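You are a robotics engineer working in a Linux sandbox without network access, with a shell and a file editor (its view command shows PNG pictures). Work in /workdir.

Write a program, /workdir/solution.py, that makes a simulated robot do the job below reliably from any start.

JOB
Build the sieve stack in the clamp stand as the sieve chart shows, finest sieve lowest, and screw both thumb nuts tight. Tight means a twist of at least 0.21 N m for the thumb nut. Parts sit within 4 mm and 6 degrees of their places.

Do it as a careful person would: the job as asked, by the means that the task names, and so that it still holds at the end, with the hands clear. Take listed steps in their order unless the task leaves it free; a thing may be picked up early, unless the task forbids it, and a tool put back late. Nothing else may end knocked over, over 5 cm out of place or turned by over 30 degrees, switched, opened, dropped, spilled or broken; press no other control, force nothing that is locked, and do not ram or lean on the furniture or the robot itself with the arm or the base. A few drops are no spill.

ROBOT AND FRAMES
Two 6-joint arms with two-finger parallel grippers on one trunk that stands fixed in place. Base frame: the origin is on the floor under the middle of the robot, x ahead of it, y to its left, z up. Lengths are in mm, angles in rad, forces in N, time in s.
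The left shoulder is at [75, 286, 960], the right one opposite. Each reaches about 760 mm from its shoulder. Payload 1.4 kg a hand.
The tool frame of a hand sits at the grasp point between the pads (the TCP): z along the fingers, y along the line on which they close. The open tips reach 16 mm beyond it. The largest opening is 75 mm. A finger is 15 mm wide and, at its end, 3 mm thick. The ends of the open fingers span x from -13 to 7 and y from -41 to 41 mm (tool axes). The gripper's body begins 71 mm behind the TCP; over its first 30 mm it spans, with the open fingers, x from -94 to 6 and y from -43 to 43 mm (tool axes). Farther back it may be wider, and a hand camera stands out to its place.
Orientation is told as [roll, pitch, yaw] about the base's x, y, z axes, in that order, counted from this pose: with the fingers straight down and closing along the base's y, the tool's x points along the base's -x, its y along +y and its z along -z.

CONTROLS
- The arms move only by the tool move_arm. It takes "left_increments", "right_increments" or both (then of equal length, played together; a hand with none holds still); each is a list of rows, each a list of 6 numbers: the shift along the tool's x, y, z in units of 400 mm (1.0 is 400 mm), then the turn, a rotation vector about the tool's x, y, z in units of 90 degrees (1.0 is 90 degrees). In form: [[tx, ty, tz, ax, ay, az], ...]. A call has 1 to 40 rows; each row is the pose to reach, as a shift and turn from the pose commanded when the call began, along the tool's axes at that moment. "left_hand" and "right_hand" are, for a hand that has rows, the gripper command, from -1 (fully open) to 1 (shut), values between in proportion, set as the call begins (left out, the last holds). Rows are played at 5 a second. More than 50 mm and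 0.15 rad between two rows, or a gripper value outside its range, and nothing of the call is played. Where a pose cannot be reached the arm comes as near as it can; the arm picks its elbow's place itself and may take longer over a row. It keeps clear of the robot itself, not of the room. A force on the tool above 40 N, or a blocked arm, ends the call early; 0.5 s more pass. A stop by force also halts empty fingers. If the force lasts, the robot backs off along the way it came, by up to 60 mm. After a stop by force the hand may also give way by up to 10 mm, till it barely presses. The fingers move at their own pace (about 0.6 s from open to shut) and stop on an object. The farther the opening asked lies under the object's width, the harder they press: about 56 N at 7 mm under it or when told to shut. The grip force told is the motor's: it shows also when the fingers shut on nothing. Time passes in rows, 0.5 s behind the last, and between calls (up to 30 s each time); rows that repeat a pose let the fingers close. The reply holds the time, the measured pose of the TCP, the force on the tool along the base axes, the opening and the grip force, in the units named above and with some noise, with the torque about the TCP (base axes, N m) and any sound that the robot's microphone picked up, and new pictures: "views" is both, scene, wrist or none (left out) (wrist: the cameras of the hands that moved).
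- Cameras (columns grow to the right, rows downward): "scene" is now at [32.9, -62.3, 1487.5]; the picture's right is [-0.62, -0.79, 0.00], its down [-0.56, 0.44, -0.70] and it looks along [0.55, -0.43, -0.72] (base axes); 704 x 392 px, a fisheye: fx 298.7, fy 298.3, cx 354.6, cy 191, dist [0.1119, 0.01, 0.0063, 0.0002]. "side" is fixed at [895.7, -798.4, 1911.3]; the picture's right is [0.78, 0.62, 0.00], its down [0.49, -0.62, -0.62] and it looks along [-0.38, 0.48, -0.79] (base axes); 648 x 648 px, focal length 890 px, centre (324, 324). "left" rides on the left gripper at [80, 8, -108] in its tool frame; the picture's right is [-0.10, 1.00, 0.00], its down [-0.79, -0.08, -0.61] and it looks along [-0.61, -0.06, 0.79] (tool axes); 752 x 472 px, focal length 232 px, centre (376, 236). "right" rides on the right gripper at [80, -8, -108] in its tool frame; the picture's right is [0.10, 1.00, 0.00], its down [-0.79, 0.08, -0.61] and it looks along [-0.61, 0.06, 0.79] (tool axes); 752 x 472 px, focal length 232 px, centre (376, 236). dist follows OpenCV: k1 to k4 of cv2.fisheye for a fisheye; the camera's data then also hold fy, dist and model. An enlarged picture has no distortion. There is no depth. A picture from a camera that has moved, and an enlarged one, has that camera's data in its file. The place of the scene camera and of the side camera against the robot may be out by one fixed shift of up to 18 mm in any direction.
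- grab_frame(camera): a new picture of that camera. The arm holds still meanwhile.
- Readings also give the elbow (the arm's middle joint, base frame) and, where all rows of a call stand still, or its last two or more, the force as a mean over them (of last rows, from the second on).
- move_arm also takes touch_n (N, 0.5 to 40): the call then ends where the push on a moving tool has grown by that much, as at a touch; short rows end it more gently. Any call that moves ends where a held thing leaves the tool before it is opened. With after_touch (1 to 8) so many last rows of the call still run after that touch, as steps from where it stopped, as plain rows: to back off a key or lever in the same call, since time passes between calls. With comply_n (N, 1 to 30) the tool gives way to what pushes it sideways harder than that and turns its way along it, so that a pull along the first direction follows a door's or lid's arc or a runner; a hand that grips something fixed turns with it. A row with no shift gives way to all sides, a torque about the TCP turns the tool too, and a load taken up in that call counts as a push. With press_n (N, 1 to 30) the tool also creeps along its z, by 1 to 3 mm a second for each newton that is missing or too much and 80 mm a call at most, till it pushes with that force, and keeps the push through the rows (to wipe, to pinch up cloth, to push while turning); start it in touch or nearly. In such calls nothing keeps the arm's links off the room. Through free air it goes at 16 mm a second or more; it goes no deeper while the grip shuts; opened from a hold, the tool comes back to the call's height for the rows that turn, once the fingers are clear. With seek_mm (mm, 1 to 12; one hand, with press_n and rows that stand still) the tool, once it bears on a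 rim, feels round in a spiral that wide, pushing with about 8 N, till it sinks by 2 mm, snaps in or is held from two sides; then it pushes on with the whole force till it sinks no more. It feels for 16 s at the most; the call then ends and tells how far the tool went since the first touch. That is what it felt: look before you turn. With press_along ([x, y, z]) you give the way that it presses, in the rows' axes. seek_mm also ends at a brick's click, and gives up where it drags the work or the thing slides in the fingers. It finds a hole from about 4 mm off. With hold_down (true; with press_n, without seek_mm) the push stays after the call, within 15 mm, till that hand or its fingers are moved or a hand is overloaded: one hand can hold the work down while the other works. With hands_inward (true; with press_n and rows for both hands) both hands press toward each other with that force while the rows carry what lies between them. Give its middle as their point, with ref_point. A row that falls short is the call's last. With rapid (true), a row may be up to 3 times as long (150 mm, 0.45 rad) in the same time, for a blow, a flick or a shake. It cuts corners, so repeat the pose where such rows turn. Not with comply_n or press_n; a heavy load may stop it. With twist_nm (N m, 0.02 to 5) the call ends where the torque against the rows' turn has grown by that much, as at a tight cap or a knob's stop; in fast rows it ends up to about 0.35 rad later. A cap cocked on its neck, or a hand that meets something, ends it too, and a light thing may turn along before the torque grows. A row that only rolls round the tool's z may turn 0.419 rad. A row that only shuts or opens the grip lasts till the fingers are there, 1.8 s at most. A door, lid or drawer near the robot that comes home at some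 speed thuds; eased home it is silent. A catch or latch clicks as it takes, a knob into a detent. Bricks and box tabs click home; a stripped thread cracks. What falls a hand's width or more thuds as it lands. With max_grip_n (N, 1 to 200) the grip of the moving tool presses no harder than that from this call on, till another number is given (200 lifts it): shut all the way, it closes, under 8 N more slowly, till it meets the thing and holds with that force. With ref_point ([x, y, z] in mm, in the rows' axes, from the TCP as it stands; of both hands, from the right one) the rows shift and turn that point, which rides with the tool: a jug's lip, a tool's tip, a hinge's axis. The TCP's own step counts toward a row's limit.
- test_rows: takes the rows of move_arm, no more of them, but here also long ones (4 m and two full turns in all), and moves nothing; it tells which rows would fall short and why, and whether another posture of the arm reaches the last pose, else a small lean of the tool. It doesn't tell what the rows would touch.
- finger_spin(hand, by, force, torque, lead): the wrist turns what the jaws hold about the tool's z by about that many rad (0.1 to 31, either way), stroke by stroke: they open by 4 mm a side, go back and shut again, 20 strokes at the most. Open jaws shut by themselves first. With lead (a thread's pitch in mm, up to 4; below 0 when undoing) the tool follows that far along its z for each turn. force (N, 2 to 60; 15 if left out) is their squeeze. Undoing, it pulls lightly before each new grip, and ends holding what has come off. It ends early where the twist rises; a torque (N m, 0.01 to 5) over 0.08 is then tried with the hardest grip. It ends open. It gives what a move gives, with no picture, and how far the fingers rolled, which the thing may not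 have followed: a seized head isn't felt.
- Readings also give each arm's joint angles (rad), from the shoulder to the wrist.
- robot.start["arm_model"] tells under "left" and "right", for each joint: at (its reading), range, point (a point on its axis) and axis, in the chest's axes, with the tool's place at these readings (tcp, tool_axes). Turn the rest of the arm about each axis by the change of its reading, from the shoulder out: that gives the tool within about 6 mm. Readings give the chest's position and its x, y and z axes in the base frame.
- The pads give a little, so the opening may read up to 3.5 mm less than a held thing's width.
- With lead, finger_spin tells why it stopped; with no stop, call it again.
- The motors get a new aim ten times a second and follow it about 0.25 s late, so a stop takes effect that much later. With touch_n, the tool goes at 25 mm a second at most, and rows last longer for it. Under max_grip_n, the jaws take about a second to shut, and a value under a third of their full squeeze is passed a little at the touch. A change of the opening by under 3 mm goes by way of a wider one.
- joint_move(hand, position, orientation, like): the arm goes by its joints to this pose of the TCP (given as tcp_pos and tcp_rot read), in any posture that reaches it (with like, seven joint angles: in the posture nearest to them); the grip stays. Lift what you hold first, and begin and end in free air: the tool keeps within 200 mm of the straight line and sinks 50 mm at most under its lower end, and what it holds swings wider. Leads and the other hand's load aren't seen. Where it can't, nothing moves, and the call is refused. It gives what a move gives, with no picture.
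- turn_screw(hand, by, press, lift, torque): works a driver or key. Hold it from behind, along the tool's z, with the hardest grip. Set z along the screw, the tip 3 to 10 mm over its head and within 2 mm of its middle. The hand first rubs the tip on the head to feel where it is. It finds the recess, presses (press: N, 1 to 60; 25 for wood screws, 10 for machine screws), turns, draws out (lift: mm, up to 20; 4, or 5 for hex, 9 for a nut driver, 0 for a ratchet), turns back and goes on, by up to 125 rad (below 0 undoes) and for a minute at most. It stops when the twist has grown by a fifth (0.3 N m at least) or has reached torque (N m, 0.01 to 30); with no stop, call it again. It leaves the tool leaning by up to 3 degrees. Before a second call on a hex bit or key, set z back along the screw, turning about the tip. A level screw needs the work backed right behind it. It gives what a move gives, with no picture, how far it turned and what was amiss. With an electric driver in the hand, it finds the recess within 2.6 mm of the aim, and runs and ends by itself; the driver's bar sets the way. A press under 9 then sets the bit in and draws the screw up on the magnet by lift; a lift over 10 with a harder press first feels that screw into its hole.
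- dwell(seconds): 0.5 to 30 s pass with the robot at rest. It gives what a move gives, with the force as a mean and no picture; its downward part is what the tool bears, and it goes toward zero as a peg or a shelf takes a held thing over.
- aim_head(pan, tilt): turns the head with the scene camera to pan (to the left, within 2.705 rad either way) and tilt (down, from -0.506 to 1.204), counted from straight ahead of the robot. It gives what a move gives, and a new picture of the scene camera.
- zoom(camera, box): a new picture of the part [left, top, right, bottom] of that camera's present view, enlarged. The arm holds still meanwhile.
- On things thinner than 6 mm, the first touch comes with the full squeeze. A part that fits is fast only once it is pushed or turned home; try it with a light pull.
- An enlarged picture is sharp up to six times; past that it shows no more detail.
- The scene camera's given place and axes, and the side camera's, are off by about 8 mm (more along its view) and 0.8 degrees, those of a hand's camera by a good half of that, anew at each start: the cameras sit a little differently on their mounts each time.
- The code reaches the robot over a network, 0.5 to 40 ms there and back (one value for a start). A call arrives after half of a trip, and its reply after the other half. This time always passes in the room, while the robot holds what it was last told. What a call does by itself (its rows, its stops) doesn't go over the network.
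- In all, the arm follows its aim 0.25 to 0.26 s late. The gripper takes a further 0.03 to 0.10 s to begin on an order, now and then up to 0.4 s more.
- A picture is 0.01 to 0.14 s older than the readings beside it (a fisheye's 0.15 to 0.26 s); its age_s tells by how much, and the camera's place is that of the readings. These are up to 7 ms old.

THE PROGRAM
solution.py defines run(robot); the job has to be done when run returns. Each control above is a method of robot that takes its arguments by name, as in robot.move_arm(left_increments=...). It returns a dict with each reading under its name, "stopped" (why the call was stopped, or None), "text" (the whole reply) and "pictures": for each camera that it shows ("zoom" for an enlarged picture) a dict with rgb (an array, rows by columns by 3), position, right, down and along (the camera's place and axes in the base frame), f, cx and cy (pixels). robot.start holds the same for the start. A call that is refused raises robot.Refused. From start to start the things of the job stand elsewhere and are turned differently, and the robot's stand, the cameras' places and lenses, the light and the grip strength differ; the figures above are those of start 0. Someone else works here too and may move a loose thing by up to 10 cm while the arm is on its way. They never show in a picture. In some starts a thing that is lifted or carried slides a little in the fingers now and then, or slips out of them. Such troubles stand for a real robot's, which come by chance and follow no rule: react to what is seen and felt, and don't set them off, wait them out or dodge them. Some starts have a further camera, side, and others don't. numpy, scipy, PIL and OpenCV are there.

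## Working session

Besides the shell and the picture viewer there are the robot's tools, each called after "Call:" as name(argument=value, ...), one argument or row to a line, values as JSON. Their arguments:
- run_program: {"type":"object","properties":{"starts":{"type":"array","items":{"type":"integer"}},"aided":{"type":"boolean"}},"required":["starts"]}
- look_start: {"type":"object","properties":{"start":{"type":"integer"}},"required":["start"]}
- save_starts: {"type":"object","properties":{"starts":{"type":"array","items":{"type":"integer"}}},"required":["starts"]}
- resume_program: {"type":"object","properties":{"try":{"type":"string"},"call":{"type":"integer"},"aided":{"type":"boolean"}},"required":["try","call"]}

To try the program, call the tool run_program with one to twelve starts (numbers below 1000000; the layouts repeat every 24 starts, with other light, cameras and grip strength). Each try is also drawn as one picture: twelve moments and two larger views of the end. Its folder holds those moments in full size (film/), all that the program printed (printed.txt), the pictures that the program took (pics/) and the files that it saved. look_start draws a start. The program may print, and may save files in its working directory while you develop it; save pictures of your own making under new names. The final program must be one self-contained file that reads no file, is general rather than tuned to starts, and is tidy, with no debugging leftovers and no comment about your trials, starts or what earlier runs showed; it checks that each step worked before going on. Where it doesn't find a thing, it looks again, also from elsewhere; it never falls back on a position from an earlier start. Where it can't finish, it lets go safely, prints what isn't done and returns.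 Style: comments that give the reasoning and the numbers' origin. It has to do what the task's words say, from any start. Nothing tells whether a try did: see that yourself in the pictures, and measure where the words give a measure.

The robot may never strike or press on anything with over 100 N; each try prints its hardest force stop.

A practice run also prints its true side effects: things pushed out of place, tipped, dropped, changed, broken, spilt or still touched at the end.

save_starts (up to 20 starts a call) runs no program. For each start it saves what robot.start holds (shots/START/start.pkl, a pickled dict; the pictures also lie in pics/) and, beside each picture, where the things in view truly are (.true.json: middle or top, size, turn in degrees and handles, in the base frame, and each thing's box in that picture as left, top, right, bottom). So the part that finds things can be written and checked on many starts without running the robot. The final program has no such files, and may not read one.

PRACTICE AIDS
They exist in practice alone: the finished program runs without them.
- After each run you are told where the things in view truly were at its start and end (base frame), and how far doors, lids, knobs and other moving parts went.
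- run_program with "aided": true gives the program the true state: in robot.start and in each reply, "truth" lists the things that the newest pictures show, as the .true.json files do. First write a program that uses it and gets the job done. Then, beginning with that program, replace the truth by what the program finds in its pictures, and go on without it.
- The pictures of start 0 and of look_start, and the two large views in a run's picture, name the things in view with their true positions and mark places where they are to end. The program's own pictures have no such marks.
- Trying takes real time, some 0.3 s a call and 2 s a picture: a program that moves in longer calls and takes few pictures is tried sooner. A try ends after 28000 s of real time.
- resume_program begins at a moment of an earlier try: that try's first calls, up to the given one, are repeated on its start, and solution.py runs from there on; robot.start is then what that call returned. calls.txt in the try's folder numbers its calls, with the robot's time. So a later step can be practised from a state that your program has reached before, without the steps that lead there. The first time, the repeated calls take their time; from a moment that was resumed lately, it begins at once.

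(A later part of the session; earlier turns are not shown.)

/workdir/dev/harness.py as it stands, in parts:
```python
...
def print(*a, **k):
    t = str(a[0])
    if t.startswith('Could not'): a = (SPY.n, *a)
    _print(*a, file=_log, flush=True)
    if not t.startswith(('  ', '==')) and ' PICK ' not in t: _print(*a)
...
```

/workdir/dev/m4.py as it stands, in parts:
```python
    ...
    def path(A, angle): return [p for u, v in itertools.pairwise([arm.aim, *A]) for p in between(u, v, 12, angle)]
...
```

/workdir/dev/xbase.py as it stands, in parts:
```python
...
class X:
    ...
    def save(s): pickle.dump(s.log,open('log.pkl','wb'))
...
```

```bash
cd /workdir && wc -l src/*.py && cat src/g_job.py
```

```text
    88 src/a_base.py
   197 src/b_shapes.py
   204 src/c_vision.py
   210 src/d_survey.py
   336 src/e_arm.py
   181 src/f_plan.py
   546 src/g_job.py
   236 src/h_nuts.py
    54 src/i_run.py
  2052 total
# ---------------------------------------------------------------------------
# Building the stack.
# ---------------------------------------------------------------------------

# Each part's seat in the stand's frame, in the chart's order.
SEATS = ([(name, (PLATE_TOP + level * PITCH) * Z) for level, name in enumerate(BANDS)]
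         + [("lid", LID_SEAT * Z), ("bar", BAR_SEAT * Z)]
         + [(name, x * X + z * Z) for name, z in (("sleeve", SLEEVE_SEAT), ("nut", THREAD_START))
            for x in (-ROD_X, ROD_X)])

# How far over its seat a part is still engaged with what is under it.
ENGAGED = {SIEVE: SPIGOT, LID: SPIGOT, BAR: ROD_TOP - BAR_SEAT, SLEEVE: ROD_TOP - SLEEVE_SEAT,
           NUT: ROD_TOP - THREAD_START}
PLAY = 0.8  # about this far a fitted part can slide on the one under it


class Job:
    """What is known of the bench, and the steps that fit the parts."""

    def __init__(self, robot):
        self.robot = robot
        self.arms = left, right = Arm(robot, "left"), Arm(robot, "right")
        left.other, right.other = right, left
        self.working = None  # the arm that is not parked
        self.bench = None
        self.stand = None  # its shape grows with each part that is fitted
        self.at_stand = {}  # each arm's offset and skew when it last saw the stand
        self.to_fit = list(SEATS)
        self.fitted = []  # the parts on their seats, with poses in the stand's frame
        self.riders = []  # those of them that count to the stand's shape
        self.loose = []
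        self.last_left = None  # a part where it was last brought, in the stand's frame
        self.empty = []  # places where a hand has looked in vain for the part that is due
        self.troubled = False  # whether the present step has failed before
        self.spots = []  # where the parts stood at first, the sieves first: places that surely are bench

    # -- getting about --

    def posts(self, without=None):
        return posts_of(self.known(without))

    def facing(self):
        """The heading that goes in between the rods."""
        return wrap(bearing(self.stand.pose[1][:, 1]), np.pi)

    def travel(self, arm, goal):
        if self.working not in (None, arm):
            self.park(self.working)
        self.working, arm.free_height = arm, 0
        arm.move(*arm.route(goal, self.posts(), self.bench or 0), step=25)

    def park(self, arm):
        """Beside the shoulder, out of the head camera's view and of the other arm's way."""
        pose = np.array([170, 450 * arm.side, 1000]) - arm.offset, hand_axes(54 * DEG * arm.side, 0)
        self.travel(arm, pose)
        self.working = None

    def park_all(self):
        for arm in self.arms:
            self.park(arm)

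    def back_out(self):
        """After a step has failed: lift the hand free, and put its load back where it was taken."""
        arm = self.working
        if arm:
            arm.rise()
            if arm.holding():
                pose, arm.offset, arm.skew = arm.taken_at
                self.set_down(arm, pose)

    # -- looking --

    def head_tiles(self, pan):
        """Enlarged pictures of the bench; 130 px of the fisheye are about 350 mm there."""
        picture = self.robot.aim_head(pan=pan, tilt=0.95)["pictures"]["scene"]
        tiles = []
        for x, y in itertools.product((380, 600), (300, 40, -220, -480)):
            middle = np.clip(fisheye_pixel(picture, np.array([x, y, BENCH_HEIGHTS.mean()])), 66,
                             np.array(picture["rgb"].shape[1::-1]) - 66)
            box = np.r_[middle - 65, middle + 65].astype(int).tolist()
            tiles.append(View.of(self.robot.zoom(camera="scene", box=box)["pictures"]["zoom"]))
        return tiles

    def survey(self):
        """Find the stand and all parts that are not yet fitted, and let each hand find the stand."""
        self.park_all()
        for pan in (-0.12, 0.15, -0.4):
            tiles = self.head_tiles(pan)
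            self.bench = self.bench if self.stand else bench_height(tiles)
            for seen in find_parts(tiles, self.bench, ["stand"], []):
                # With its x always to the left, each seat stays the same from look to look.
                self.stand = Part("stand", STAND, standing(seen.pose[0], bearing(seen.pose[1][:, 0]) % np.pi))
            if self.stand:
                break
        else:
            raise Trouble("the stand is not to be seen")
        self.assemble()
        self.loose = find_parts(tiles, self.bench, [name for name, _ in self.to_fit], [self.stand, *self.empty])
        self.spots = self.spots or [p.pose[0] for p in self.loose]
        looks = [tiles]
        for arm in self.arms:
            if not arm.calibrated:
                arm.calibrate_camera()
            self.meet_stand(arm)
            if self.last_left and not any(map(self.on_stand, self.loose)):
                self.look_where_left(arm)
            if self.missing():
                looks.append(self.look_from_hand(arm))
        if self.to_fit and self.to_fit[0][0] in self.missing():
            self.look_for_fallen(self.to_fit[0][0], looks)

    def known(self, without=None):
        return [p for p in [self.stand, *self.loose, *self.empty] if p and p is not without]

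    def missing(self):
        return list((Counter(name for name, _ in self.to_fit) - Counter(p.name for p in self.loose)).elements())

    def assemble(self, without=None):
        self.riders = [part for part in self.fitted if part is not without]
        self.stand.shape = STAND
        for part in self.riders:
            self.stand.shape = self.stand.shape.joined(part.shape, part.pose[0], PLAY)

    def meet_stand(self, arm):
        """A look at the whole stand, from so far that no error of the arm matters; if need be, from several sides."""
        arm.offset, arm.skew = np.zeros(3), LEVEL
        poses = [(self.stand.pose[0] - 150 * ahead(yaw) + 150 * Z, hand_axes(yaw, 50 * DEG))
                 for yaw in -arm.side * np.array([0, 20, 40]) * DEG]
        for pose in sorted(poses, key=lambda pose: -min(arm.reach([pose]), 15)):
            self.travel(arm, pose)
            with contextlib.suppress(Trouble):
                self.sight_stand(arm, 45, angle=9 * DEG)
                self.sight_stand(arm, 10, angle=3 * DEG)
                return
            arm.offset, arm.skew = np.zeros(3), LEVEL
        raise Trouble(f"the {arm.name} hand's camera does not find the stand from any side")

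    def look_where_left(self, arm):
        """The part that was brought last may be on the stand. If there
        then is one too many of its kind, the least clear one was a mistake."""
        part = Part(self.last_left.name, self.last_left.shape, compose(self.stand.pose, self.last_left.pose))
        if self.sight_on_stand(arm, part):
            surplus = part.name not in self.missing()
            self.loose.append(part)
            if surplus:
                self.loose.remove(min((p for p in self.loose if p.name == part.name), key=lambda p: p.support))

    def look_from_hand(self, arm):
        """Look for the missing parts from beside the stand, past what may hide them from the head."""
        beside = self.stand.pose[0] + 150 * arm.side * Y
        self.travel(arm, (beside - 130 * X + 160 * Z, hand_axes(0, 10 * DEG)))
        self.sight_stand(arm, 30)
        tiles = [arm.view(beside + [(x, y, 0)], 90) for x, y in itertools.product((-100, 80), (-110, 110))]
        self.loose += find_parts(tiles, self.bench, self.missing(), self.known())
        return tiles

    def likelihood(self, fit):
        """The support of a find, lessened behind the stand, where other gear offers outlines of all kinds."""
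        return fit.support and fit.support - 0.001 * max(0, (fit.pose[0] - self.stand.pose[0])[0] - 60)

    def look_for_fallen(self, name, looks):
        """A part that is not seen standing may lie on its side. A hand
        will look closer, so even a faint likeness is worth noting."""
        shape = SHAPES[name]
        fits = [find_fallen(tiles, self.bench, shape, self.known()) for tiles in looks]
        fit = max(fits, key=self.likelihood)
        if self.likelihood(fit) > SPOTTED - 0.06:
            self.loose.append(Part(name, shape, fit.pose, fit.support))
        else:
            self.empty = []

    def hiding(self, arm, part):
        """What may hide a part from the hand's camera."""
        return arm.in_the_way() + [(p.shape, p.pose) for p in self.known(part)
                                   if norm(flat(p.pose[0] - part.pose[0])) < 150]

    def sight_rest(self, part):
        """Look from close over a part on the bench which way up it lies."""
        place = flat(part.pose[0]) + self.bench * Z
        over = End(place + 2 * HOVER * Z, None, [(0, 0)], self.posts(part) + (0, 0, 0, 15))
        way = plan_carry(self.arms, NUT, over, over, self.bench, np.arange(0, 51, 5) * DEG)
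        self.travel(way.arm, compose(standing(over.position, way.pick_yaw), grip_on(NUT, way.tilt)))
        way.arm.set_opening(WIDEST)
        view = way.arm.view(place + [(0, 0, 10)], 25 + WAISTS[part.shape][1])
        fit = find_fallen([view], self.bench, part.shape, self.known(part), self.hiding(way.arm, part))
        if self.likelihood(fit) < SPOTTED:
            raise Trouble(f"what looked like the {part.name} is something else")
        part.pose = fit.pose

    def sight_part(self, arm, part, reach, find=locate_widening):
        """Look at a loose part and bring the hand's pose and the part's into agreement. Standing on the
        bench it is level, so any lean is the hand's; otherwise it may lean by 7 degrees more than was thought."""
        view = arm.view(arm.outline(part.shape, part.pose), reach + 3)
        level = not self.on_stand(part) and not part.fallen()
        fit = find(view, part.shape, part.pose, reach, (2.5 if level or part.shape is BAR else 7) * DEG,
                   (1 + reach / 8) * DEG * (part.shape is BAR), self.hiding(arm, part))
        if fit.support < chance_support(part.shape):
            raise Trouble(f"the {part.name} is not where it was seen before")
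        # The height and up to 12 mm sideways are the arm's error; more means that the part lies elsewhere.
        shift = flat(fit.pose[0] - part.pose[0])
        part.pose = moved(part.pose, shift - at_most(shift, 12))
        if part.shape is BAR:
            part.pose = standing(part.pose[0], bearing(fit.pose[1][:, 0]))
        arm.correct(fit.pose if level else (fit.pose[0], part.pose[1]), part.pose)

    def sight_stand(self, arm, reach, seat=None, angle=1.5 * DEG):
        """Look at the stand, all of it or the level of one seat. Corrects the hand's
        pose by the stand, notes where its parts have slid to, and returns the picture."""
        stand = self.stand
        points = arm.outline(stand.shape, stand.pose)
        if seat:
            points = points[np.abs(points[:, 2] - seat[0][2] + 10) < 55]
        if arm.held:
            points = np.r_[points, arm.outline(arm.held.shape, compose(arm.pose, arm.hold))]
        others, bands = self.hiding(arm, stand), [part.name for part in self.riders if part.shape is SIEVE]
        for _ in range(2):  # in the first picture the hand may still have been swinging
            view = arm.view(points, reach)
            fit = locate_widening(view, stand.shape, stand.pose, reach, angle, angle, others)
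            if levels := levels_off(view, fit.pose, bands):
                fit = locate(view, stand.shape, compose(fit.pose, (levels * PITCH * Z, LEVEL)), 6, angle, angle, others)
            # A stack's lettering and many rims lend chance some more support.
            if fit.support > chance_support(STAND) + 0.04 * len(bands[:3]):
                break
        else:
            raise Trouble(f"the {arm.name} hand's camera does not find the stand")
        arm.correct(fit.pose, stand.pose)
        view.eye, view.axes = arm.camera_pose()
        self.at_stand[arm] = arm.offset, arm.skew
        if fit.support > SURE:
            for number, part in enumerate(self.riders, len(STAND.bodies)):
                stand.shape.places[number] += fit.slides[number]
                part.pose = moved(part.pose, fit.slides[number])
        return view

    def sight_load(self, arm, reach, view=None):
        """See how the part lies in the fingers; it may have slid since the last look."""
        part, guess = arm.held, compose(arm.pose, arm.hold)
        if not arm.holding():
            raise Trouble(f"the {part.name} is not in the fingers, which read {arm.gap:.0f} mm")
        # Size tells distance, and only a close-up gives the size of a small part well enough.
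        if not view or part.shape in (SLEEVE, NUT):
            view = arm.view(arm.outline(part.shape, guess), reach + 6)
        fit = locate_widening(view, part.shape, guess, reach, reach * DEG, reach / 3 * DEG * (part.shape is BAR),
                              [(gripper(arm.gap), arm.pose), (self.stand.shape, self.stand.pose)])
        if fit.support < chance_support(part.shape):
            raise Trouble(f"the {part.name} does not lie in the fingers as it was taken")
        if part.shape is SLEEVE:
            # Black between black fingers, it hardly shows its size. Its middle keeps the distance that it had.
            seen, known = (pose[0] + 8 * pose[1][:, 2] - view.eye for pose in (fit.pose, guess))
            fit.pose = moved(fit.pose, norm(known) * unit(seen) - seen)
        arm.hold = compose(inverse(arm.pose), fit.pose)

    def sight_fit(self, arm, seat):
        """How far the held part is from its seat: the bar at the worse of its holes, all else at its axis."""
        holes = np.outer((-ROD_X, ROD_X) if arm.held.shape is BAR else 0, X)
        self.sight_load(arm, 3, self.sight_stand(arm, 7, seat))
        position, axes = compose(arm.pose, arm.hold)
        misses = position - seat[0] + holes @ (axes - seat[1]).T
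        return max(flat(misses), key=norm) + misses[:, 2].max() * Z

    def sight_on_stand(self, arm, part):
        """Whether a part that was left on the stand is there, or surely seen to have stuck
        on its way down. It is given the pose in which it is seen."""
        tilt, yaw = (3 * DEG, 3 * DEG) if part.shape is BAR else (7 * DEG, 0)
        view = self.sight_stand(arm, 12, part.pose)
        for up in np.arange(0, ENGAGED[part.shape], 10):
            fit = locate(view, part.shape, moved(part.pose, up * Z), 6, tilt, yaw, self.hiding(arm, part))
            if fit.support > (SURE if up else chance_support(part.shape)):
                part.pose, part.support = fit.pose, fit.support
                return True
        return False

    # -- carrying --

    def pick(self, carry, part):
        carry.arm.tilts_tried.append(carry.tilt)
        part.pose = standing(part.pose[0], carry.pick_yaw)
        # A level hand comes in along the bar, from beyond its end, and sees it from below.
        approach = -1.8 * ahead(carry.pick_yaw) if carry.tilt in LEVEL_TILTS else Z
        self.take(carry.arm, part, grip_on(part.shape, carry.tilt), approach, GRIPS[part.shape][:2])

    def take(self, arm, part, grip, approach, openings):
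        """Come from this direction to grip, the hand's pose in the part's frame, and lift the part."""
        def before(distance):
            return moved(compose(part.pose, grip), distance * approach)

        def glance():
            # So near, the hand may hide and shade the part; the look before is then good to 2 mm.
            with contextlib.suppress(Trouble):
                self.sight_part(arm, part, 5, locate)

        arm.set_opening(openings[0])
        self.travel(arm, before(HOVER + 10))
        arm.free_height = before(0)[0][2] + HOVER + 10
        if self.on_stand(part):
            self.sight_stand(arm, 20)
        self.sight_part(arm, part, 8 if self.on_stand(part) else 25)
        arm.settle(before(28), 1.5, 4)
        self.sight_part(arm, part, 7)
        arm.move(before(14), before(0))
        glance()
        arm.settle(before(0), 1.2, 1.2)
        if norm(before(0)[0] - arm.pose[0]) > 5:
            raise Trouble(f"the {arm.name} hand does not get to the {part.name}")
        glance()
        self.loose.remove(part)
        if part.shape is BAR:
            part.pose = in_line(part.pose, arm.pose)
        arm.held, arm.hold, arm.openings = part, compose(inverse(arm.pose), part.pose), openings
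        arm.taken_at = part.pose, arm.offset, arm.skew
        # A soft first touch lets the part right itself between the pads without a jolt.
        arm.set_opening(openings[1], 10)
        arm.play([arm.aim], max_grip_n=200)
        arm.rise()
        self.sight_load(arm, 6)

    def set_down(self, arm, pose):
        """Stand the load at this pose and lift the hand clear of it. That goes
        by feel, except for the bar on the lid's knob, where it must balance."""
        goal = arm.carrying(pose)
        self.travel(arm, moved(goal, HOVER * Z))
        arm.free_height = goal[0][2] + HOVER + 10
        if arm.held.shape is BAR and self.on_stand(arm.held):
            self.lower_onto(arm, pose, 0)
        else:
            arm.lower(moved(goal, -20 * Z))
        self.release(arm, pose)
        arm.rise()

    def release(self, arm, pose):
        part, arm.held = arm.held, None
        part.pose = pose
        self.loose.append(part)
        self.note_left(part, pose)
        arm.set_opening(arm.openings[0])

    def stand_up(self, part):
        """A hand at the bench can tilt by 90 degrees or so, so a part that
        lies upside down is first set on its side, and then taken anew."""
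        opening = min(WAISTS[part.shape][1] + 22, WIDEST)
        for _ in range(5):
            try:
                self.sight_rest(part)
                if not part.fallen():
                    return
                arm, hand, place, axes = plan_turn(self.arms, part, opening, self.spots, self.posts(part), self.bench)
            except Trouble:
                # The place is passed over, but only for a while, as the part may be there after all.
                nothing = Part("nothing", Shape([], 1.0, [(0, 0, 12, 8)]), (flat(part.pose[0]) + self.bench * Z, LEVEL))
                self.empty = [*self.empty[-2:], nothing]
                raise
            approach = unit(Z - hand[1][2, 1] * hand[1][:, 1])
            self.take(arm, part, compose(inverse(part.pose), hand), approach, (opening, 0))
            self.set_down(arm, resting(part.shape, axes @ arm.hold[1], place))
        raise Trouble(f"the {part.name} does not come to stand upright")

    def note_left(self, part, pose):
        at = compose(inverse(self.stand.pose), pose)
        self.last_left = Part(part.name, part.shape, at) if self.on_stand(Part(part.name, part.shape, pose)) else None

    def bring_over(self, arm, seat, engaged):
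        """Hold the part level and 4 mm clear over its seat. The joints' play moves
        it by a mm or so at each step, so the demand eases from look to look."""
        self.sight_fit(arm, seat)
        for tolerance in np.linspace(0.8, 1.9, 11) * {NUT: 1, BAR: 1.2}.get(arm.held.shape, 1.4):
            arm.settle(arm.carrying(moved(seat, (engaged + 4) * Z)), 0.8, 2)
            if norm(self.sight_fit(arm, seat)[:2]) < tolerance:
                return
        raise Trouble(f"the {arm.held.name} does not come to rest over its seat")

    def lower_onto(self, arm, seat, engaged):
        """Lower the part till it is surely guided and can drop the last bit by itself; pressed home it
        would shift the stack or rock the bar. What the camera judges least well is distance: a round part
        looks a mm too near, the bar 0.6 mm too far, and one that catches is tried nearer and farther."""
        shape, catch = arm.held.shape, engaged
        bias, step = {BAR: (0.6, 0.7), NUT: (-1, -1.2)}.get(shape, (-1, -1.7))
        # The bar can still catch on the rods' shoulders, 17 mm over its seat.
        guided = 12 if shape is BAR and engaged else max(2.5, 0.55 * engaged)
        for farther in bias + step * np.array([0, 1, -1, 2, 0, -1]):
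            aim = moved(seat, farther * ahead(heading(arm.pose[1])))
            self.bring_over(arm, aim, catch)
            arm.free_height = arm.pose[0][2] + 8 + engaged - catch
            arm.lower(arm.carrying(moved(aim, engaged / 10 * Z)))
            miss = self.sight_fit(arm, aim)
            if not self.fitted and miss[2] > 2:
                # Unlike a sieve, the stand's ring does not shift to meet the pan, which is slid in on its chamfer.
                arm.move(arm.carrying(moved(aim, -at_most(miss, 5))))
                arm.move(arm.pose)
                miss = self.sight_fit(arm, aim)
            if miss[2] < guided and norm(miss[:2]) < 6:
                return
            if shape is BAR and miss[2] < engaged - 15 and norm(miss[:2]) < 6:
                catch = ROD_SHOULDER - BAR_SEAT  # it stays on the rods for the next try
            else:
                catch = engaged
                arm.rise()
        raise Trouble(f"the {arm.held.name} stops {norm(miss):.0f} mm from its seat")

    def set_on_stand(self, carry, position, engaged):
        arm, part = carry.arm, carry.arm.held
        arm.offset, arm.skew = self.at_stand[arm]
        seat, level = standing(position, carry.place_yaw), carry.tilt in LEVEL_TILTS
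        if not level:
            seat = position, arm.leaning(moved(seat, (engaged + 4) * Z))

        def over(height, back=0):
            return arm.carrying(moved(seat, height * Z - back * ahead(self.facing())))

        (back, height), *stages = LEVEL_WAY if level else [(70, engaged + 22)]
        self.travel(arm, over(height, back))
        self.sight_load(arm, 5, self.sight_stand(arm, 20, angle=2 * DEG))
        for back, height in stages:
            arm.settle(over(height, back), 4, 4)
            self.sight_stand(arm, 10)
        arm.settle(over(engaged + 13, back), 6, 4)
        arm.move(over(engaged + 12))
        arm.free_height = over(engaged + 12)[0][2]
        self.note_left(part, seat)
        try:
            self.lower_onto(arm, seat, engaged)
            self.release(arm, seat)
        finally:
            self.withdraw(arm, part.shape, level)

    def withdraw(self, arm, shape, level):
        """Leave the stand straight backward, which is free even if the stand has been pushed.
        A level hand, which lies along the rods' line, leaves over their tips as it came."""
        if arm.holding() or level:
            arm.rise()
        elif shape is SIEVE:
            # Tilting on by 4 degrees wins back the reach that rising costs.
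            arm.settle((arm.pose[0] + LIFT_OUT * Z, arm.pose[1] @ turn(-4 * DEG * Y)), 4, 4)
        back = -RETREAT * ahead(self.facing() if level else heading(arm.pose[1]))
        arm.move(moved(arm.pose, 6 * Z), moved(arm.pose, 6 * Z + back))
        arm.free_height = 0

    # -- choosing the way --

    def fit_next(self):
        name, at = self.to_fit[0]
        position = compose(self.stand.pose, (at, LEVEL))[0]
        if SHAPES[name] in (SIEVE, LID) and self.fitted:
            # The play in the sieve below is used to bring the stack back to the stand's axis.
            aside = flat(self.stand.pose[1] @ self.fitted[-1].pose[0])
            position = position + aside - at_most(aside, PLAY)
        candidates = [p for p in self.loose if p.name == name]
        if not candidates:
            raise Trouble(f"the {name} is not to be seen")
        # One that is left on the stand must be put right before another of its kind comes.
        candidates = [p for p in candidates if self.on_stand(p)] or candidates
        part = candidates[0]
        if self.troubled and part.shape in RESTS and not self.on_stand(part):
            for candidate in candidates:
                self.stand_up(candidate)
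        if not self.sits(part, position):
            carry, part = (self.carry_for_bar if name == "bar" else self.carry_for)(candidates, position)
            self.pick(carry, part)
            self.set_on_stand(carry, position, ENGAGED[part.shape])
            if not (self.sight_on_stand(carry.arm, part) and self.sits(part, position)):
                raise Trouble(f"the {name} does not sit on its seat")
        self.loose.remove(part)
        seen = compose(inverse(self.stand.pose), part.pose)[0]
        self.fitted.append(Part(name, part.shape, (at + at_most(flat(seen - at), 2.5), LEVEL)))
        self.last_left, self.empty = None, []
        self.to_fit.pop(0)
        for arm in self.arms:
            arm.tilts_tried.clear()
        self.assemble()

    def sits(self, part, position):
        """A part that has missed its rim or rod stands at least 3 mm too high, leans
        by 6 degrees or lies over 10 mm aside; a bar may also lie across the rods' line."""
        miss = part.pose[0] - position
        across = part.shape is BAR and abs(part.pose[1][:, 0] @ self.stand.pose[1][:, 1]) > 0.1
        return abs(miss[2]) < 2.2 and norm(miss) < 7 and lean(part.pose[1]) < 5 * DEG and not across

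    def on_stand(self, part):
        return part.pose[0][2] > self.bench + PLATE_TOP / 2 and not part.fallen()

    def end_at(self, part, position=None):
        """Where a part is taken, or another position for it. The hand's camera
        is not on the rods there, so they are given 8 mm more room."""
        along, posts = bearing(part.pose[1][:, 0]), self.posts(part)
        if not self.on_stand(part):
            posts[posts[:, 3] < 5, 3] += 8
        return End(part.pose[0] if position is None else position,
                   (along, along + np.pi) if part.shape is BAR else None, ((0, 0), (0, 28), (0, HOVER + 10)), posts)

    def carry_for(self, candidates, position):
        """The easiest carry to a seat, and its part. Where no arm reaches both, the
        part is first stood on a free spot from which the other arm can take it."""
        shape = candidates[0].shape
        yaws = self.facing() + np.arange(-24, 25, 4) * DEG if shape in (SIEVE, LID) else None
        posts, high = self.posts(), ENGAGED[shape] + 13
        under = (norm(posts[:, :2] - position[:2]) < posts[:, 3] + 30) & (posts[:, 3] > 5)
        seat = End(position, yaws, ((0, -2), (0, high), (RETREAT, high)), posts[~under])
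        direct, part = max(((plan_carry(self.arms, shape, self.end_at(p), seat, self.bench), p) for p in candidates),
                           key=lambda option: option[0].ease)
        relays = []
        for spot in self.spots[:len(BANDS)] if direct.ease < 4 else ():
            if all(norm(spot - p.pose[0]) > 80 for p in [self.stand, *self.loose]):
                stop = self.end_at(part, spot)
                legs = [plan_carry(self.arms, shape, *ends, self.bench)
                        for ends in ((self.end_at(part), stop), (stop, seat))]
                relays.append((together([leg.ease for leg in legs]), spot, legs))
        ease, spot, legs = max(relays, key=lambda relay: relay[0], default=(-np.inf, None, None))
        if ease < direct.ease + 2:
            return direct, part
        self.pick(legs[0], part)
        self.set_down(legs[0].arm, standing(spot, legs[0].place_yaw))
        return legs[1], part

    def carry_for_bar(self, candidates, position):
        """Only a nearly level hand can hold the bar along the rods' line over their tips, and
        such a hand cannot reach down to the bench. So the bar is first laid on the lid's knob,
        across the rods' line. Returns the carry from there onto the rods."""
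        bar, = candidates
        posts, facing = self.posts(bar), self.facing()
        stations = (0, ENGAGED[BAR] + 15), (0, 10), (RETREAT, 10)
        across = facing + np.arange(-40, 41, 10) * DEG

        def onto_rods(*yaws):
            rods = End(position, (facing - 90 * DEG, facing + 90 * DEG), stations[:2] + LEVEL_WAY[:1], posts, facing)
            return plan_carry(self.arms, BAR, End(position, yaws, stations, posts), rods, self.bench, LEVEL_TILTS)

        def onto_knob(yaw):
            return plan_carry(self.arms, BAR, self.end_at(bar), End(position, [yaw], stations[1:], posts), self.bench)

        def easiest():
            return max(((onto_knob(yaw), onto_rods(yaw)) for yaw in across),
                       key=lambda pair: together([carry.ease for carry in pair]))

        if self.on_stand(bar):
            return onto_rods(*self.end_at(bar).yaws), bar
        lay, thread = easiest()
        if self.troubled and lay.ease < 2:
            knob = End(position, across[::2], stations[1:], posts)
            arm, hand, pose = plan_fetch(self.arms, bar, self.spots, self.end_at(bar), knob, self.bench)
            self.take(arm, bar, compose(inverse(bar.pose), hand), Z, (ASKEW_OPENING, 0))
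            self.set_down(arm, pose)
            lay, thread = easiest()
        self.pick(lay, bar)
        self.set_on_stand(lay, position, 0)
        return thread, bar
```

```bash
cd /workdir && cat > /tmp/sheet.py <<'E'
import sys,glob,os
from PIL import Image,ImageDraw
run=sys.argv[1]; nc=int(sys.argv[2]); sz=int(sys.argv[3]); a,b=int(sys.argv[4]),int(sys.argv[5])
fs=sorted(glob.glob(f'runs/{run}/pics/*.png'),key=lambda f:int(os.path.basename(f).split('_')[0]))
fs=[f for f in fs if a<=int(os.path.basename(f).split('_')[0])<=b]
nr=(len(fs)+nc-1)//nc
S=Image.new('RGB',(nc*sz,nr*sz))
for i,f in enumerate(fs):
    im=Image.open(f).convert('RGB'); im.thumbnail((sz,sz)); ImageDraw.Draw(im).text((3,3),os.path.basename(f)[:-4],fill=(255,0,0))
    S.paste(im,((i%nc)*sz,(i//nc)*sz))
S.save('/tmp/s.png'); print(len(fs))
E
python3 /tmp/sheet.py 050_start250 6 260 97 140; for n in 102 ; do cat runs/050_start250/pics/${n}_zoom.json; done
```

```text
18
{"position": [427.8, -274.8, 894.3], "right": [-0.0939, 0.9949, -0.0385], "down": [0.1915, 0.056, 0.9799], "along": [0.977, 0.0847, -0.1957], "f": 640.7, "cx": 355.3, "cy": 510.6, "age_s": 0.024}
```

View /tmp/s.png

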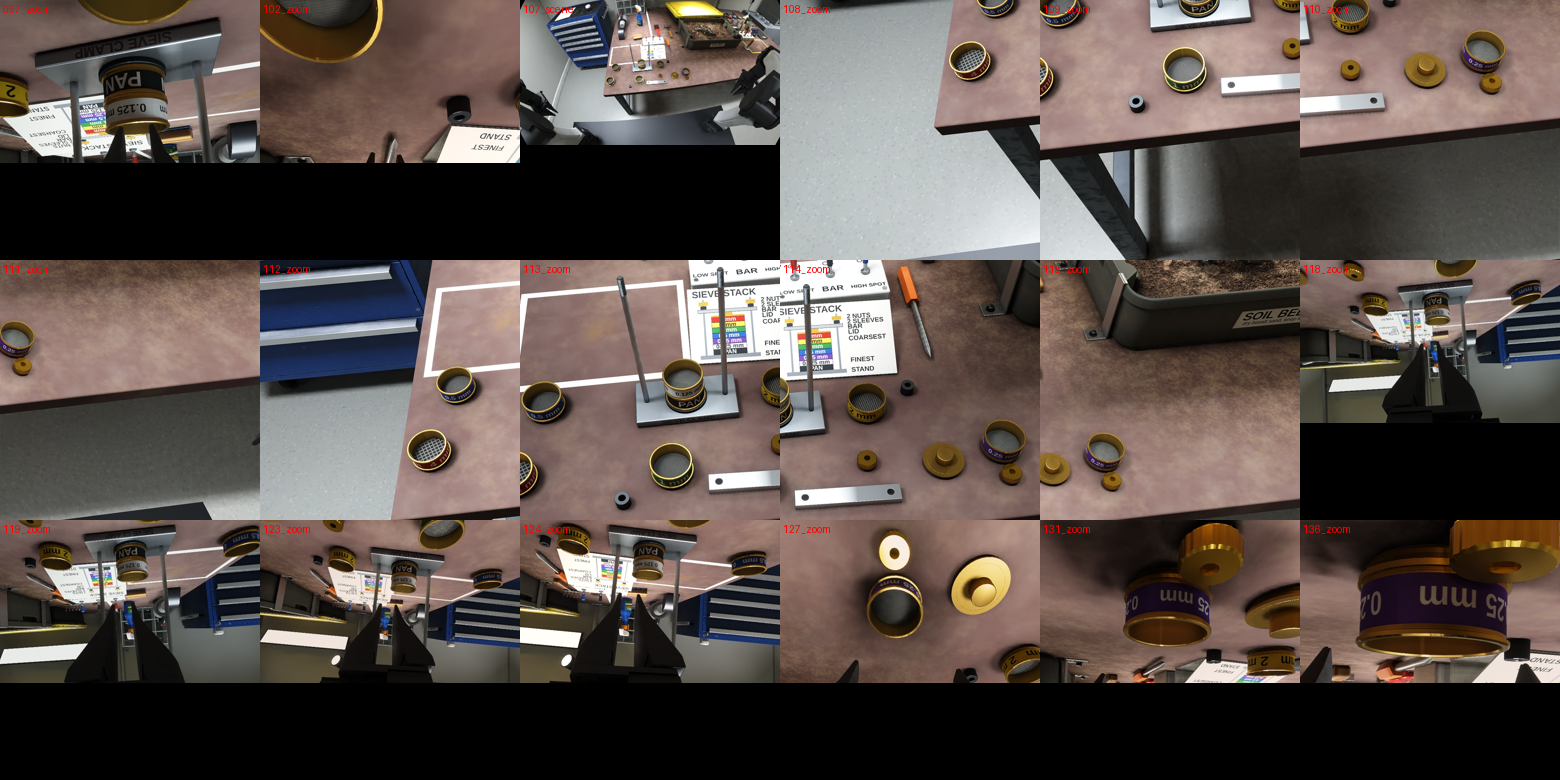

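```bash
cd /workdir && python3 /tmp/sheet.py 050_start250 12 150 141 330
```

```text
123
```

View /tmp/s.png

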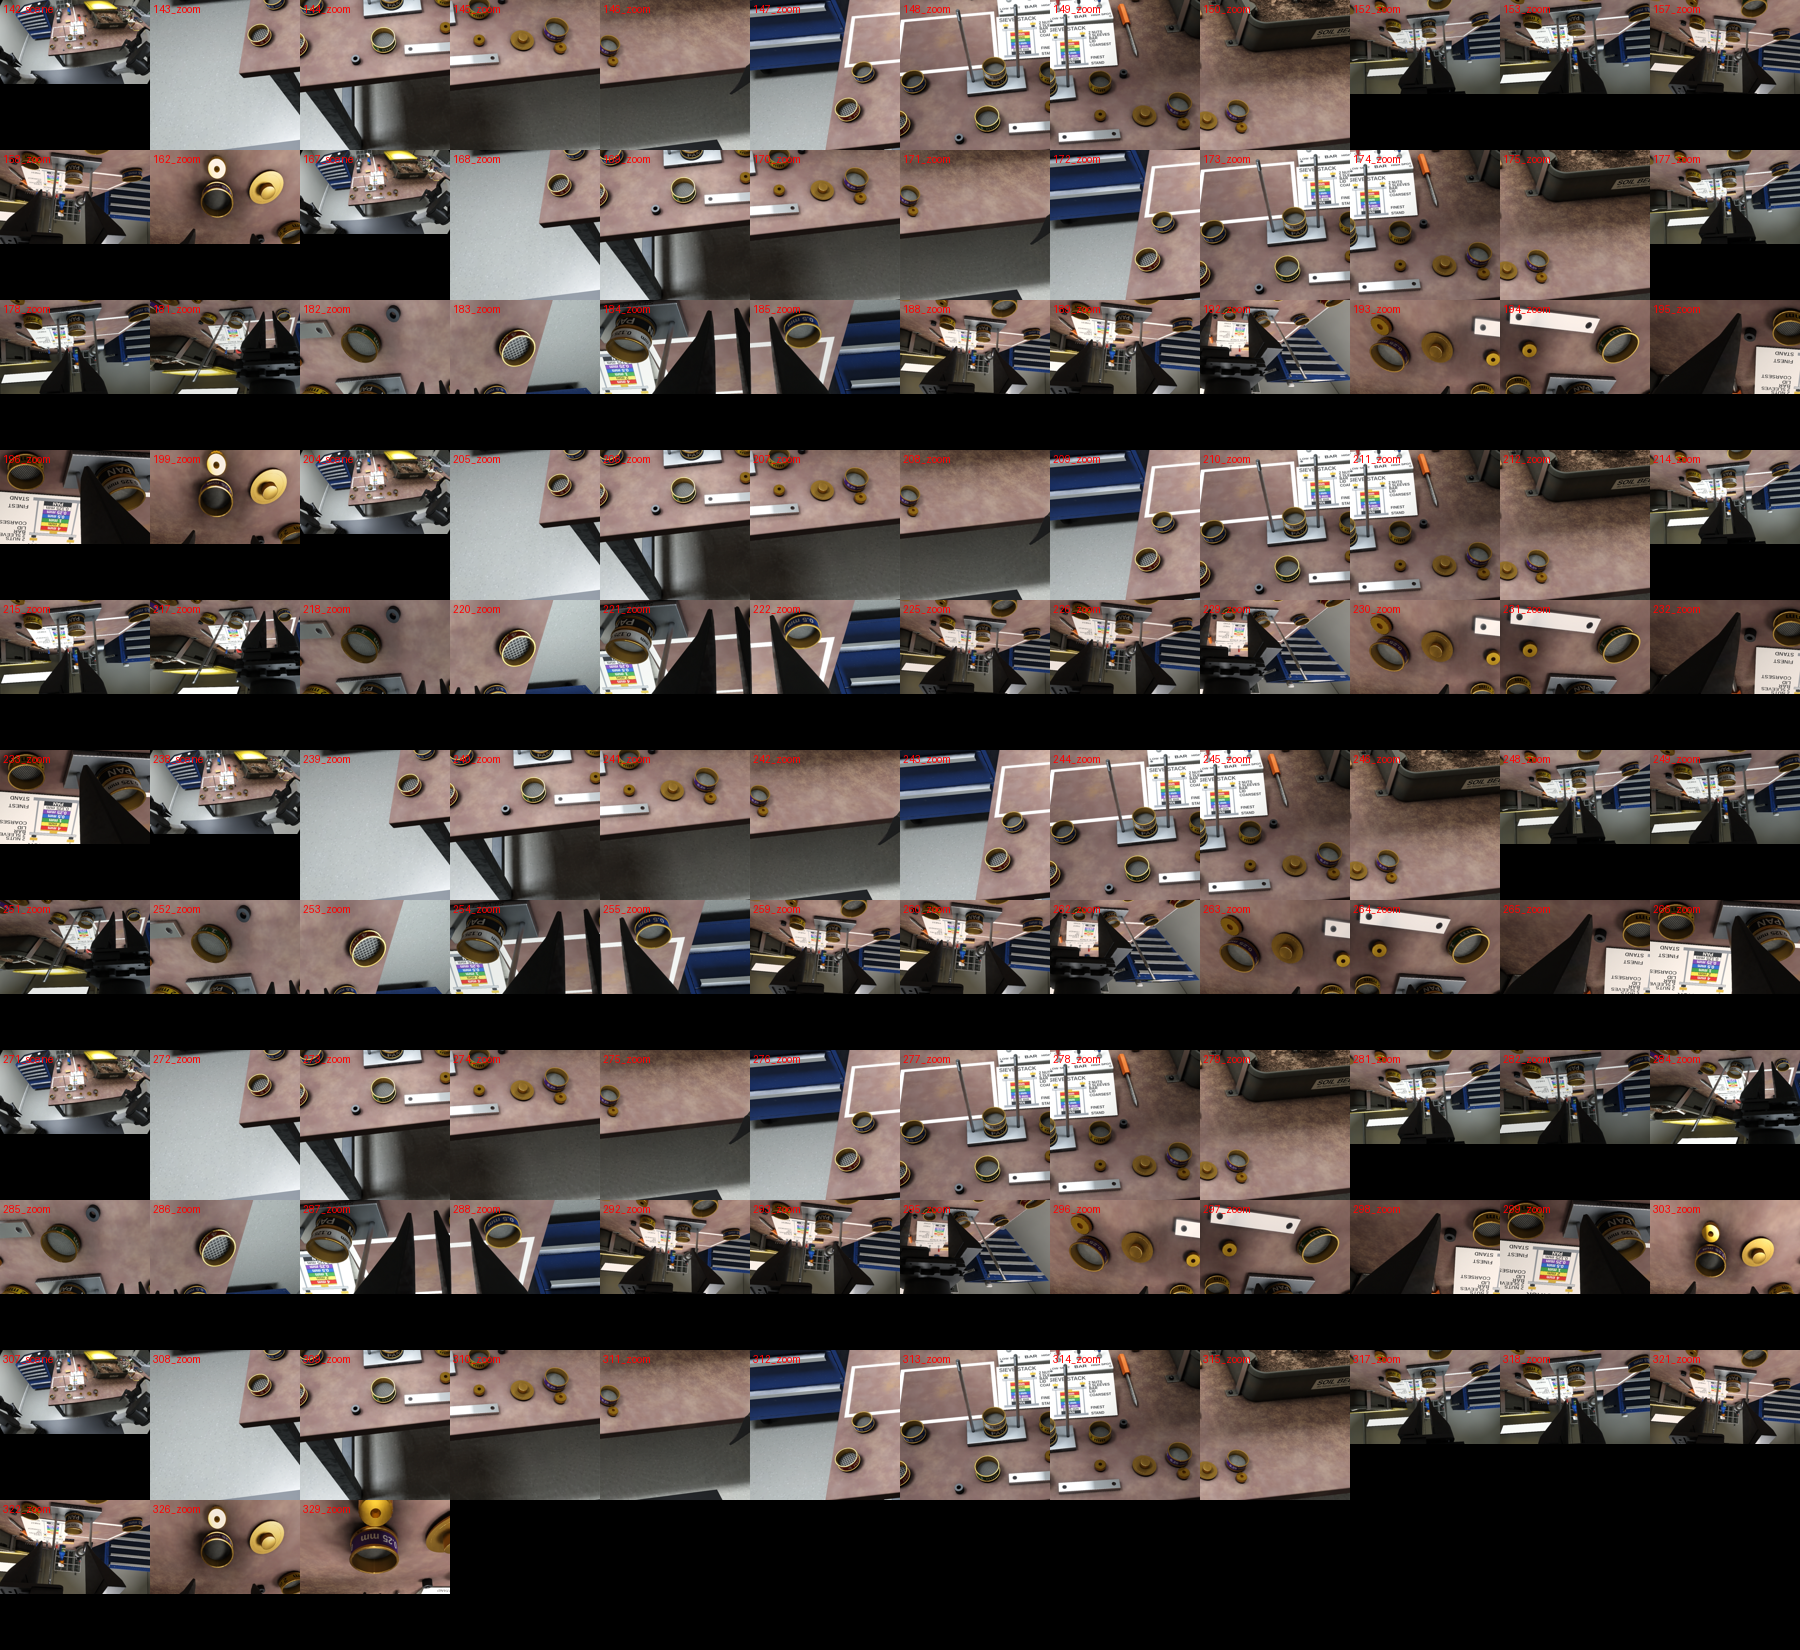

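```bash
cd /workdir && cat src/d_survey.py src/i_run.py
```

```text
# ---------------------------------------------------------------------------
# Finding the parts with the head camera.
# ---------------------------------------------------------------------------

BENCH_AREA = (230, 760, -660, 450)  # x and y limits: what the arms can reach of a bench ahead
BENCH_HEIGHTS = np.arange(690, 871, 15)  # 15 changes a rim's size in the picture by 2 %

# The chart's order from the bottom up, and the colour of each label band in the shade.
BANDS = {"pan": (10, 8, 6), "0.125 mm sieve": (74, 63, 48), "0.25 mm sieve": (37, 18, 54),
         "0.5 mm sieve": (12, 16, 27), "1 mm sieve": (18, 27, 11), "2 mm sieve": (110, 84, 10),
         "4 mm sieve": (50, 10, 6)}

SHAPES = dict.fromkeys(BANDS, SIEVE) | {"stand": STAND, "lid": LID, "bar": BAR, "sleeve": SLEEVE, "nut": NUT}

# For each shape: the height of the face by which it is spotted from above, and
# the turn after which it looks the same again.
FACES = {SIEVE: (29, 0), STAND: (16, np.pi), BAR: (12, np.pi), LID: (8, 0), NUT: (15, 0), SLEEVE: (16, 0)}
PLAN_SCALE = 0.55  # the search runs at about 1 px a mm, the head camera's sharpness
SPOTTED = 0.44  # the support that chance can give a small outline somewhere on a whole bench
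# The leans, in degrees, at which a round part that has fallen can come to rest.
RESTS = {SIEVE: (0, 90, 180), LID: (0, 142, 180), SLEEVE: (0, 90), NUT: (0, 42, 90, 180)}


class Part:
    def __init__(self, name, shape, pose, support=0.0):
        self.name, self.shape, self.pose, self.support = name, shape, pose, support

    def fallen(self):
        return lean(self.pose[1]) > 25 * DEG


def fisheye_pixel(picture, point):
    x, y, z = ((point - picture["position"]) @ picture[k] for k in ("right", "down", "along"))
    angle = np.arctan2(np.hypot(x, y), z)
    angle *= 1 + sum(k * angle ** (2 * i + 2) for i, k in enumerate(picture["dist"]))
    return np.array([picture["cx"], picture["cy"]]) + picture["f"] * angle * unit(np.array([x, y]))


def plan_view(tiles, height):
    """Join pictures from one eye into one that looks straight down, at 1.6 px a mm
    on the given level. In it every level circle is a true circle."""
    def projection(axes, f, centre):
        return np.array([(f, 0, centre[0] - 0.5), (0, f, centre[1] - 0.5), Z]) @ axes.T

    k, eye, (x0, x1, y0, y1) = 1.6, tiles[0].eye, BENCH_AREA
    camera = np.c_[-Y, -X, -Z], k * (eye[2] - height), (k * (y1 - eye[1]), k * (x1 - eye[0]))
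    total = 0
    for tile in tiles:
        rows, columns = (np.minimum(np.arange(n), np.arange(n)[::-1]) for n in tile.rgb.shape[:2])
        fade = np.minimum(np.minimum.outer(rows, columns), 60).astype(np.float32)[..., None]
        warp = projection(*camera) @ np.linalg.inv(projection(tile.axes, tile.f, tile.centre))
        total += cv2.warpPerspective(np.dstack([tile.rgb * fade, fade]), warp, (int(k * (y1 - y0)), int(k * (x1 - x0))))
    return View(total[..., :3] / (total[..., 3:] + 1e-6), eye, *camera)


def slide_scores(maps, pixels, normals, span):
    """The mean edge clearness under an outline, for every shift of it up to span (x, y)."""
    height, width = maps[0].shape
    total = np.zeros((2 * span[1] + 1, 2 * span[0] + 1), np.float32)
    for (u, v), k in zip((np.round(pixels).astype(int) - span).tolist(), direction_bins(normals)):
        u0, v0, u1, v1 = max(u, 0), max(v, 0), min(u + total.shape[1], width), min(v + total.shape[0], height)
        if u0 < u1 and v0 < v1:
            total[v0 - v:v1 - v, u0 - u:u1 - u] += maps[k][v0:v1, u0:u1]
    return total / max(len(pixels), 1)


def peaks(scores, count, apart):
    """The best local maxima of a map, as (score, (x, y))."""
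    v, u = np.nonzero(scores >= np.maximum(cv2.dilate(scores, np.ones((2 * apart + 1,) * 2)), 1e-3))
    return [(scores[v[i], u[i]], np.array([u[i], v[i]])) for i in np.argsort(-scores[v, u])[:count]]


def spot(view, maps, shape, bench, count):
    """Likely poses of a shape on the bench, best first, by its face seen from above."""
    (face, period), scale = FACES[shape], PLAN_SCALE
    points, tangents, _ = shape.edges((np.zeros(3), LEVEL), 1e4 * Z)
    on_face = np.abs(points[:, 2] - face) < 2.1
    middle = np.array([np.mean(BENCH_AREA[:2]), np.mean(BENCH_AREA[2:]), bench])
    span = np.array(maps[0].shape[::-1]) // 2
    mm = (view.eye[2] - bench - face) / view.f / scale
    found = []
    for yaw in np.arange(0, period + 1e-6, 2 * DEG):
        pixels, normals = view.outline((middle, turn(Z * yaw)), points[on_face][::2], tangents[on_face][::2])
        for score, at in peaks(slide_scores(maps, (pixels + 0.5) * scale - 0.5, normals, span), count, 5):
            found.append((score, (middle + view.axes[:, :2] @ (at - span) * mm, turn(Z * yaw))))
    return sorted(found, key=lambda f: -f[0])[:count]


def wall_colours(view, shape, pose, radius, heights):
    """Colours of a round part's near wall at this radius and these heights."""
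    facing = bearing((view.eye - pose[0]) @ pose[1])
    points = pose[0] + np.array([radius * ahead(facing + a) + z * Z
                                 for a in np.linspace(-1, 1, 31) for z in heights]) @ pose[1].T
    pixels = view.pixels(points)
    pixels = pixels[~shape.hides(pose, points, view.eye) & view.shows(pixels)]
    return view.colours(pixels) if len(pixels) else np.full((1, 3), 128.0)


def band_mismatch(view, pose, names):
    """How unlike the named sieves' colours a band is. Hue counts more than
    brightness, and only the best quarter counts, as lettering covers much of it."""
    band = wall_colours(view, SIEVE, pose, 27.5, (13.5, 15, 17, 19, 21, 22.5))
    apart = np.log(band + 12)[:, None] - np.log(np.array([BANDS[name] for name in names]) + 12)
    brighter = apart.mean(-1)
    return np.percentile(np.hypot(norm(apart - brighter[..., None]), 0.45 * brighter), 25, axis=0)


def levels_off(view, stand, names):
    """All sieves have the same outline, so a stack of them may be found a level too high or low.
    With three of the named bands in view, their colours tell by how many levels it lies higher."""
    def mismatches(shift):
        poses = [compose(stand, ((PLATE_TOP + (level + shift) * PITCH) * Z, LEVEL)) for level in range(len(names))]
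        return [band_mismatch(view, pose, [name]) for pose, name in zip(poses, names)
                if view.shows(view.pixels(pose[0] + 18 * Z + 27 * unit(flat(view.eye - pose[0]))))]

    if len(mismatches(0)) < 3:
        return 0
    return min((-1, 0, 1), key=lambda shift: np.mean(mismatches(shift)) + 0.1 * abs(shift))


def colour_suits(view, shape, pose):
    """Lid and nuts are brass, with far less blue than the bench; sleeves are black."""
    if shape is SLEEVE:
        return np.median(wall_colours(view, shape, pose, 10, (5, 8, 11))) < 70
    if shape in (LID, NUT):
        wall = (14, (8, 10, 12)) if shape is NUT else (12, (12, 15, 18)) if pose[1][2, 2] > 0 else (25.8, (3, 4, 5))
        red, _, blue = np.median(wall_colours(view, shape, pose, *wall), 0)
        return blue < 0.42 * red
    return True


def posts_of(parts):
    """Upright cylinders (x, y, top, radius) that cover these parts."""
    return np.array([(*(p.pose[0] + p.pose[1] @ (x, y, top)), radius)
                     for p in parts for x, y, radius, top in p.shape.posts]).reshape(-1, 4)


def claimed(pose, parts, eye):
    """Whether what is seen at this pose lies in or behind one of these parts."""
    posts, middle = posts_of(parts), pose[0] + 8 * pose[1].T[2:]
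    return ((norm(posts[:, :2] - middle[:, :2]) < posts[:, 3] + 6).any()
            or any(p.shape.hides(p.pose, middle, eye)[0] for p in parts))


def bench_height(tiles):
    """The rims' known size tells how far away the bench is."""
    view = plan_view(tiles, BENCH_HEIGHTS.mean())
    maps = view.edge_maps(PLAN_SCALE)
    rims = max((spot(view, maps, SIEVE, height, 5) for height in BENCH_HEIGHTS),
               key=lambda rims: sum(score for score, _ in rims))
    return np.median([refine(view, SIEVE, pose, pose, (20, 20, 20, 0, 0, 0)).pose[0][2]
                      for _, pose in rims])


def find_parts(tiles, bench, names, known):
    """Those of the named parts that stand upright on the bench, apart from the known ones."""
    view = plan_view(tiles, bench)
    maps = view.edge_maps(PLAN_SCALE)
    parts = []
    for shape, (_, period) in FACES.items():
        wanted = [name for name in names if SHAPES[name] is shape]
        spread = (3, 3, 0.1, 0, 0, 0.01 * period)
        likely = spot(view, maps, shape, bench, 5 if period else len(wanted) + 16) if wanted else []
        found = []
        for fit in sorted((refine(view, shape, pose, pose, spread) for _, pose in likely), key=lambda f: -f.support):
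            if (len(found) < len(wanted) and fit.support > (chance_support(STAND) if shape is STAND else SPOTTED)
                    and not claimed(fit.pose, known + parts + found, view.eye) and colour_suits(view, shape, fit.pose)):
                found.append(Part(wanted[0], shape, fit.pose, fit.support))
        if shape is SIEVE and found:
            for i, j in zip(*linear_sum_assignment([band_mismatch(view, p.pose, wanted) for p in found])):
                found[i].name = wanted[j]
        parts += found
    return parts


def resting(shape, axes, place):
    """The pose in which a round part with these axes touches the bench, with its middle over this place."""
    r, z = shape.bodies[0].start.T
    return place - flat(axes[:, 2]) * z.max() / 2 + (r * np.sin(lean(axes)) - z * axes[2, 2]).max() * Z, axes


def find_fallen(tiles, bench, shape, known, others=()):
    """The best fit of a round part that may lie in any way, apart from the known parts."""
    view = plan_view(tiles, bench)
    maps = view.edge_maps(PLAN_SCALE)
    # Within a patch of this size the line of sight turns by 7 degrees only, so one outline serves for all of it.
    patch = (view.eye[2] - bench) / 4
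    mm = (view.eye[2] - bench) / view.f / PLAN_SCALE
    span = np.full(2, int(patch / mm / 2) + 1)
    places = [np.array([x, y, bench]) for x in np.arange(*BENCH_AREA[:2], patch) + patch / 2
              for y in np.arange(*BENCH_AREA[2:], patch) + patch / 2]
    places = [p for p in places if any(t.shows(t.pixels(p), -patch / 2 * t.f / norm(p - t.eye)) for t in tiles)]
    fits = [Fit(None, 0.0)]
    for rest in RESTS.get(shape, ()):
        likely = []
        for place, yaw in itertools.product(places, np.arange(0, 360 if rest % 180 else 1, 10) * DEG):
            pose = resting(shape, turn(Z * yaw) @ turn(Y * rest * DEG), place)
            pixels, normals = view.outline(pose, *(column[::2] for column in shape.edges(pose, view.eye)[:2]))
            for score, at in peaks(slide_scores(maps, (pixels + 0.5) * PLAN_SCALE - 0.5, normals, span), 6, 8):
                likely.append((score, (pose[0] + view.axes[:, :2] @ (at - span) * mm, pose[1])))
        poses = (pose for _, pose in sorted(likely, key=lambda f: -f[0])
                 if not claimed(pose, known, view.eye) and colour_suits(view, shape, pose))
        for pose in itertools.islice(poses, 7):
            tile = min(tiles, key=lambda t: norm(t.pixels(pose[0]) / t.rgb.shape[1::-1] - 0.5))
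            fit = locate(tile, shape, pose, 5, (6 if rest % 180 else 2) * DEG, 0, others)
            position = flat(fit.pose[0]) + resting(shape, fit.pose[1], bench * Z)[0] * Z
            fits.append(Fit((position, fit.pose[1]), fit.support + 0.03 * (rest == 0)))  # in doubt, it is upright
    return max(fits, key=lambda fit: fit.support)


# ---------------------------------------------------------------------------
# The whole job.
# ---------------------------------------------------------------------------

TRIES = 10


def steps_of(job):
    """The steps as (what they do, how). The bar rocks on the lid's knob, so neither nut
    gets tight before both are down; and the work on a nut may shift the stand a little."""
    return [("find the parts", job.survey),
            *((f"fit the {name}", job.fit_next) for name, _ in SEATS),
            ("run the right nut down", lambda: screw(job, 0, Swing.run_down)),
            ("find the stand again", job.survey),
            ("screw the left nut tight", lambda: screw(job, 1, Swing.run_down, Swing.tighten)),
            ("find the stand again", job.survey),
            ("screw the right nut tight", lambda: screw(job, 0, Swing.tighten)),
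            ("look the finished stack over", job.survey)]


def attempt(job, what, step):
    """Do a step. After a failure the hand is emptied and all is looked for anew."""
    for failures in range(TRIES):
        try:
            job.troubled = failures > 0
            if job.troubled:
                job.back_out()
                job.survey()
            step()
            return True
        except (Trouble, job.robot.Refused, ValueError) as trouble:  # the last, where a fit has nothing to go by
            print(f"Could not {what}: {trouble}.")
    return False


def clear_hands(job):
    """Put down whatever is held and park the arms."""
    for step in (job.back_out, job.park_all):
        try:
            step()
        except (Trouble, job.robot.Refused) as trouble:
            print(f"Could not clear the hands: {trouble}.")


def run(robot):
    job = Job(robot)
    steps = steps_of(job)
    while steps and attempt(job, *steps[0]):
        steps.pop(0)
    clear_hands(job)
    if steps:
        print("Not done: " + ", ".join(what for what, _ in steps) + ".")
    else:
        print("The stack is built and both nuts are tight.")
```

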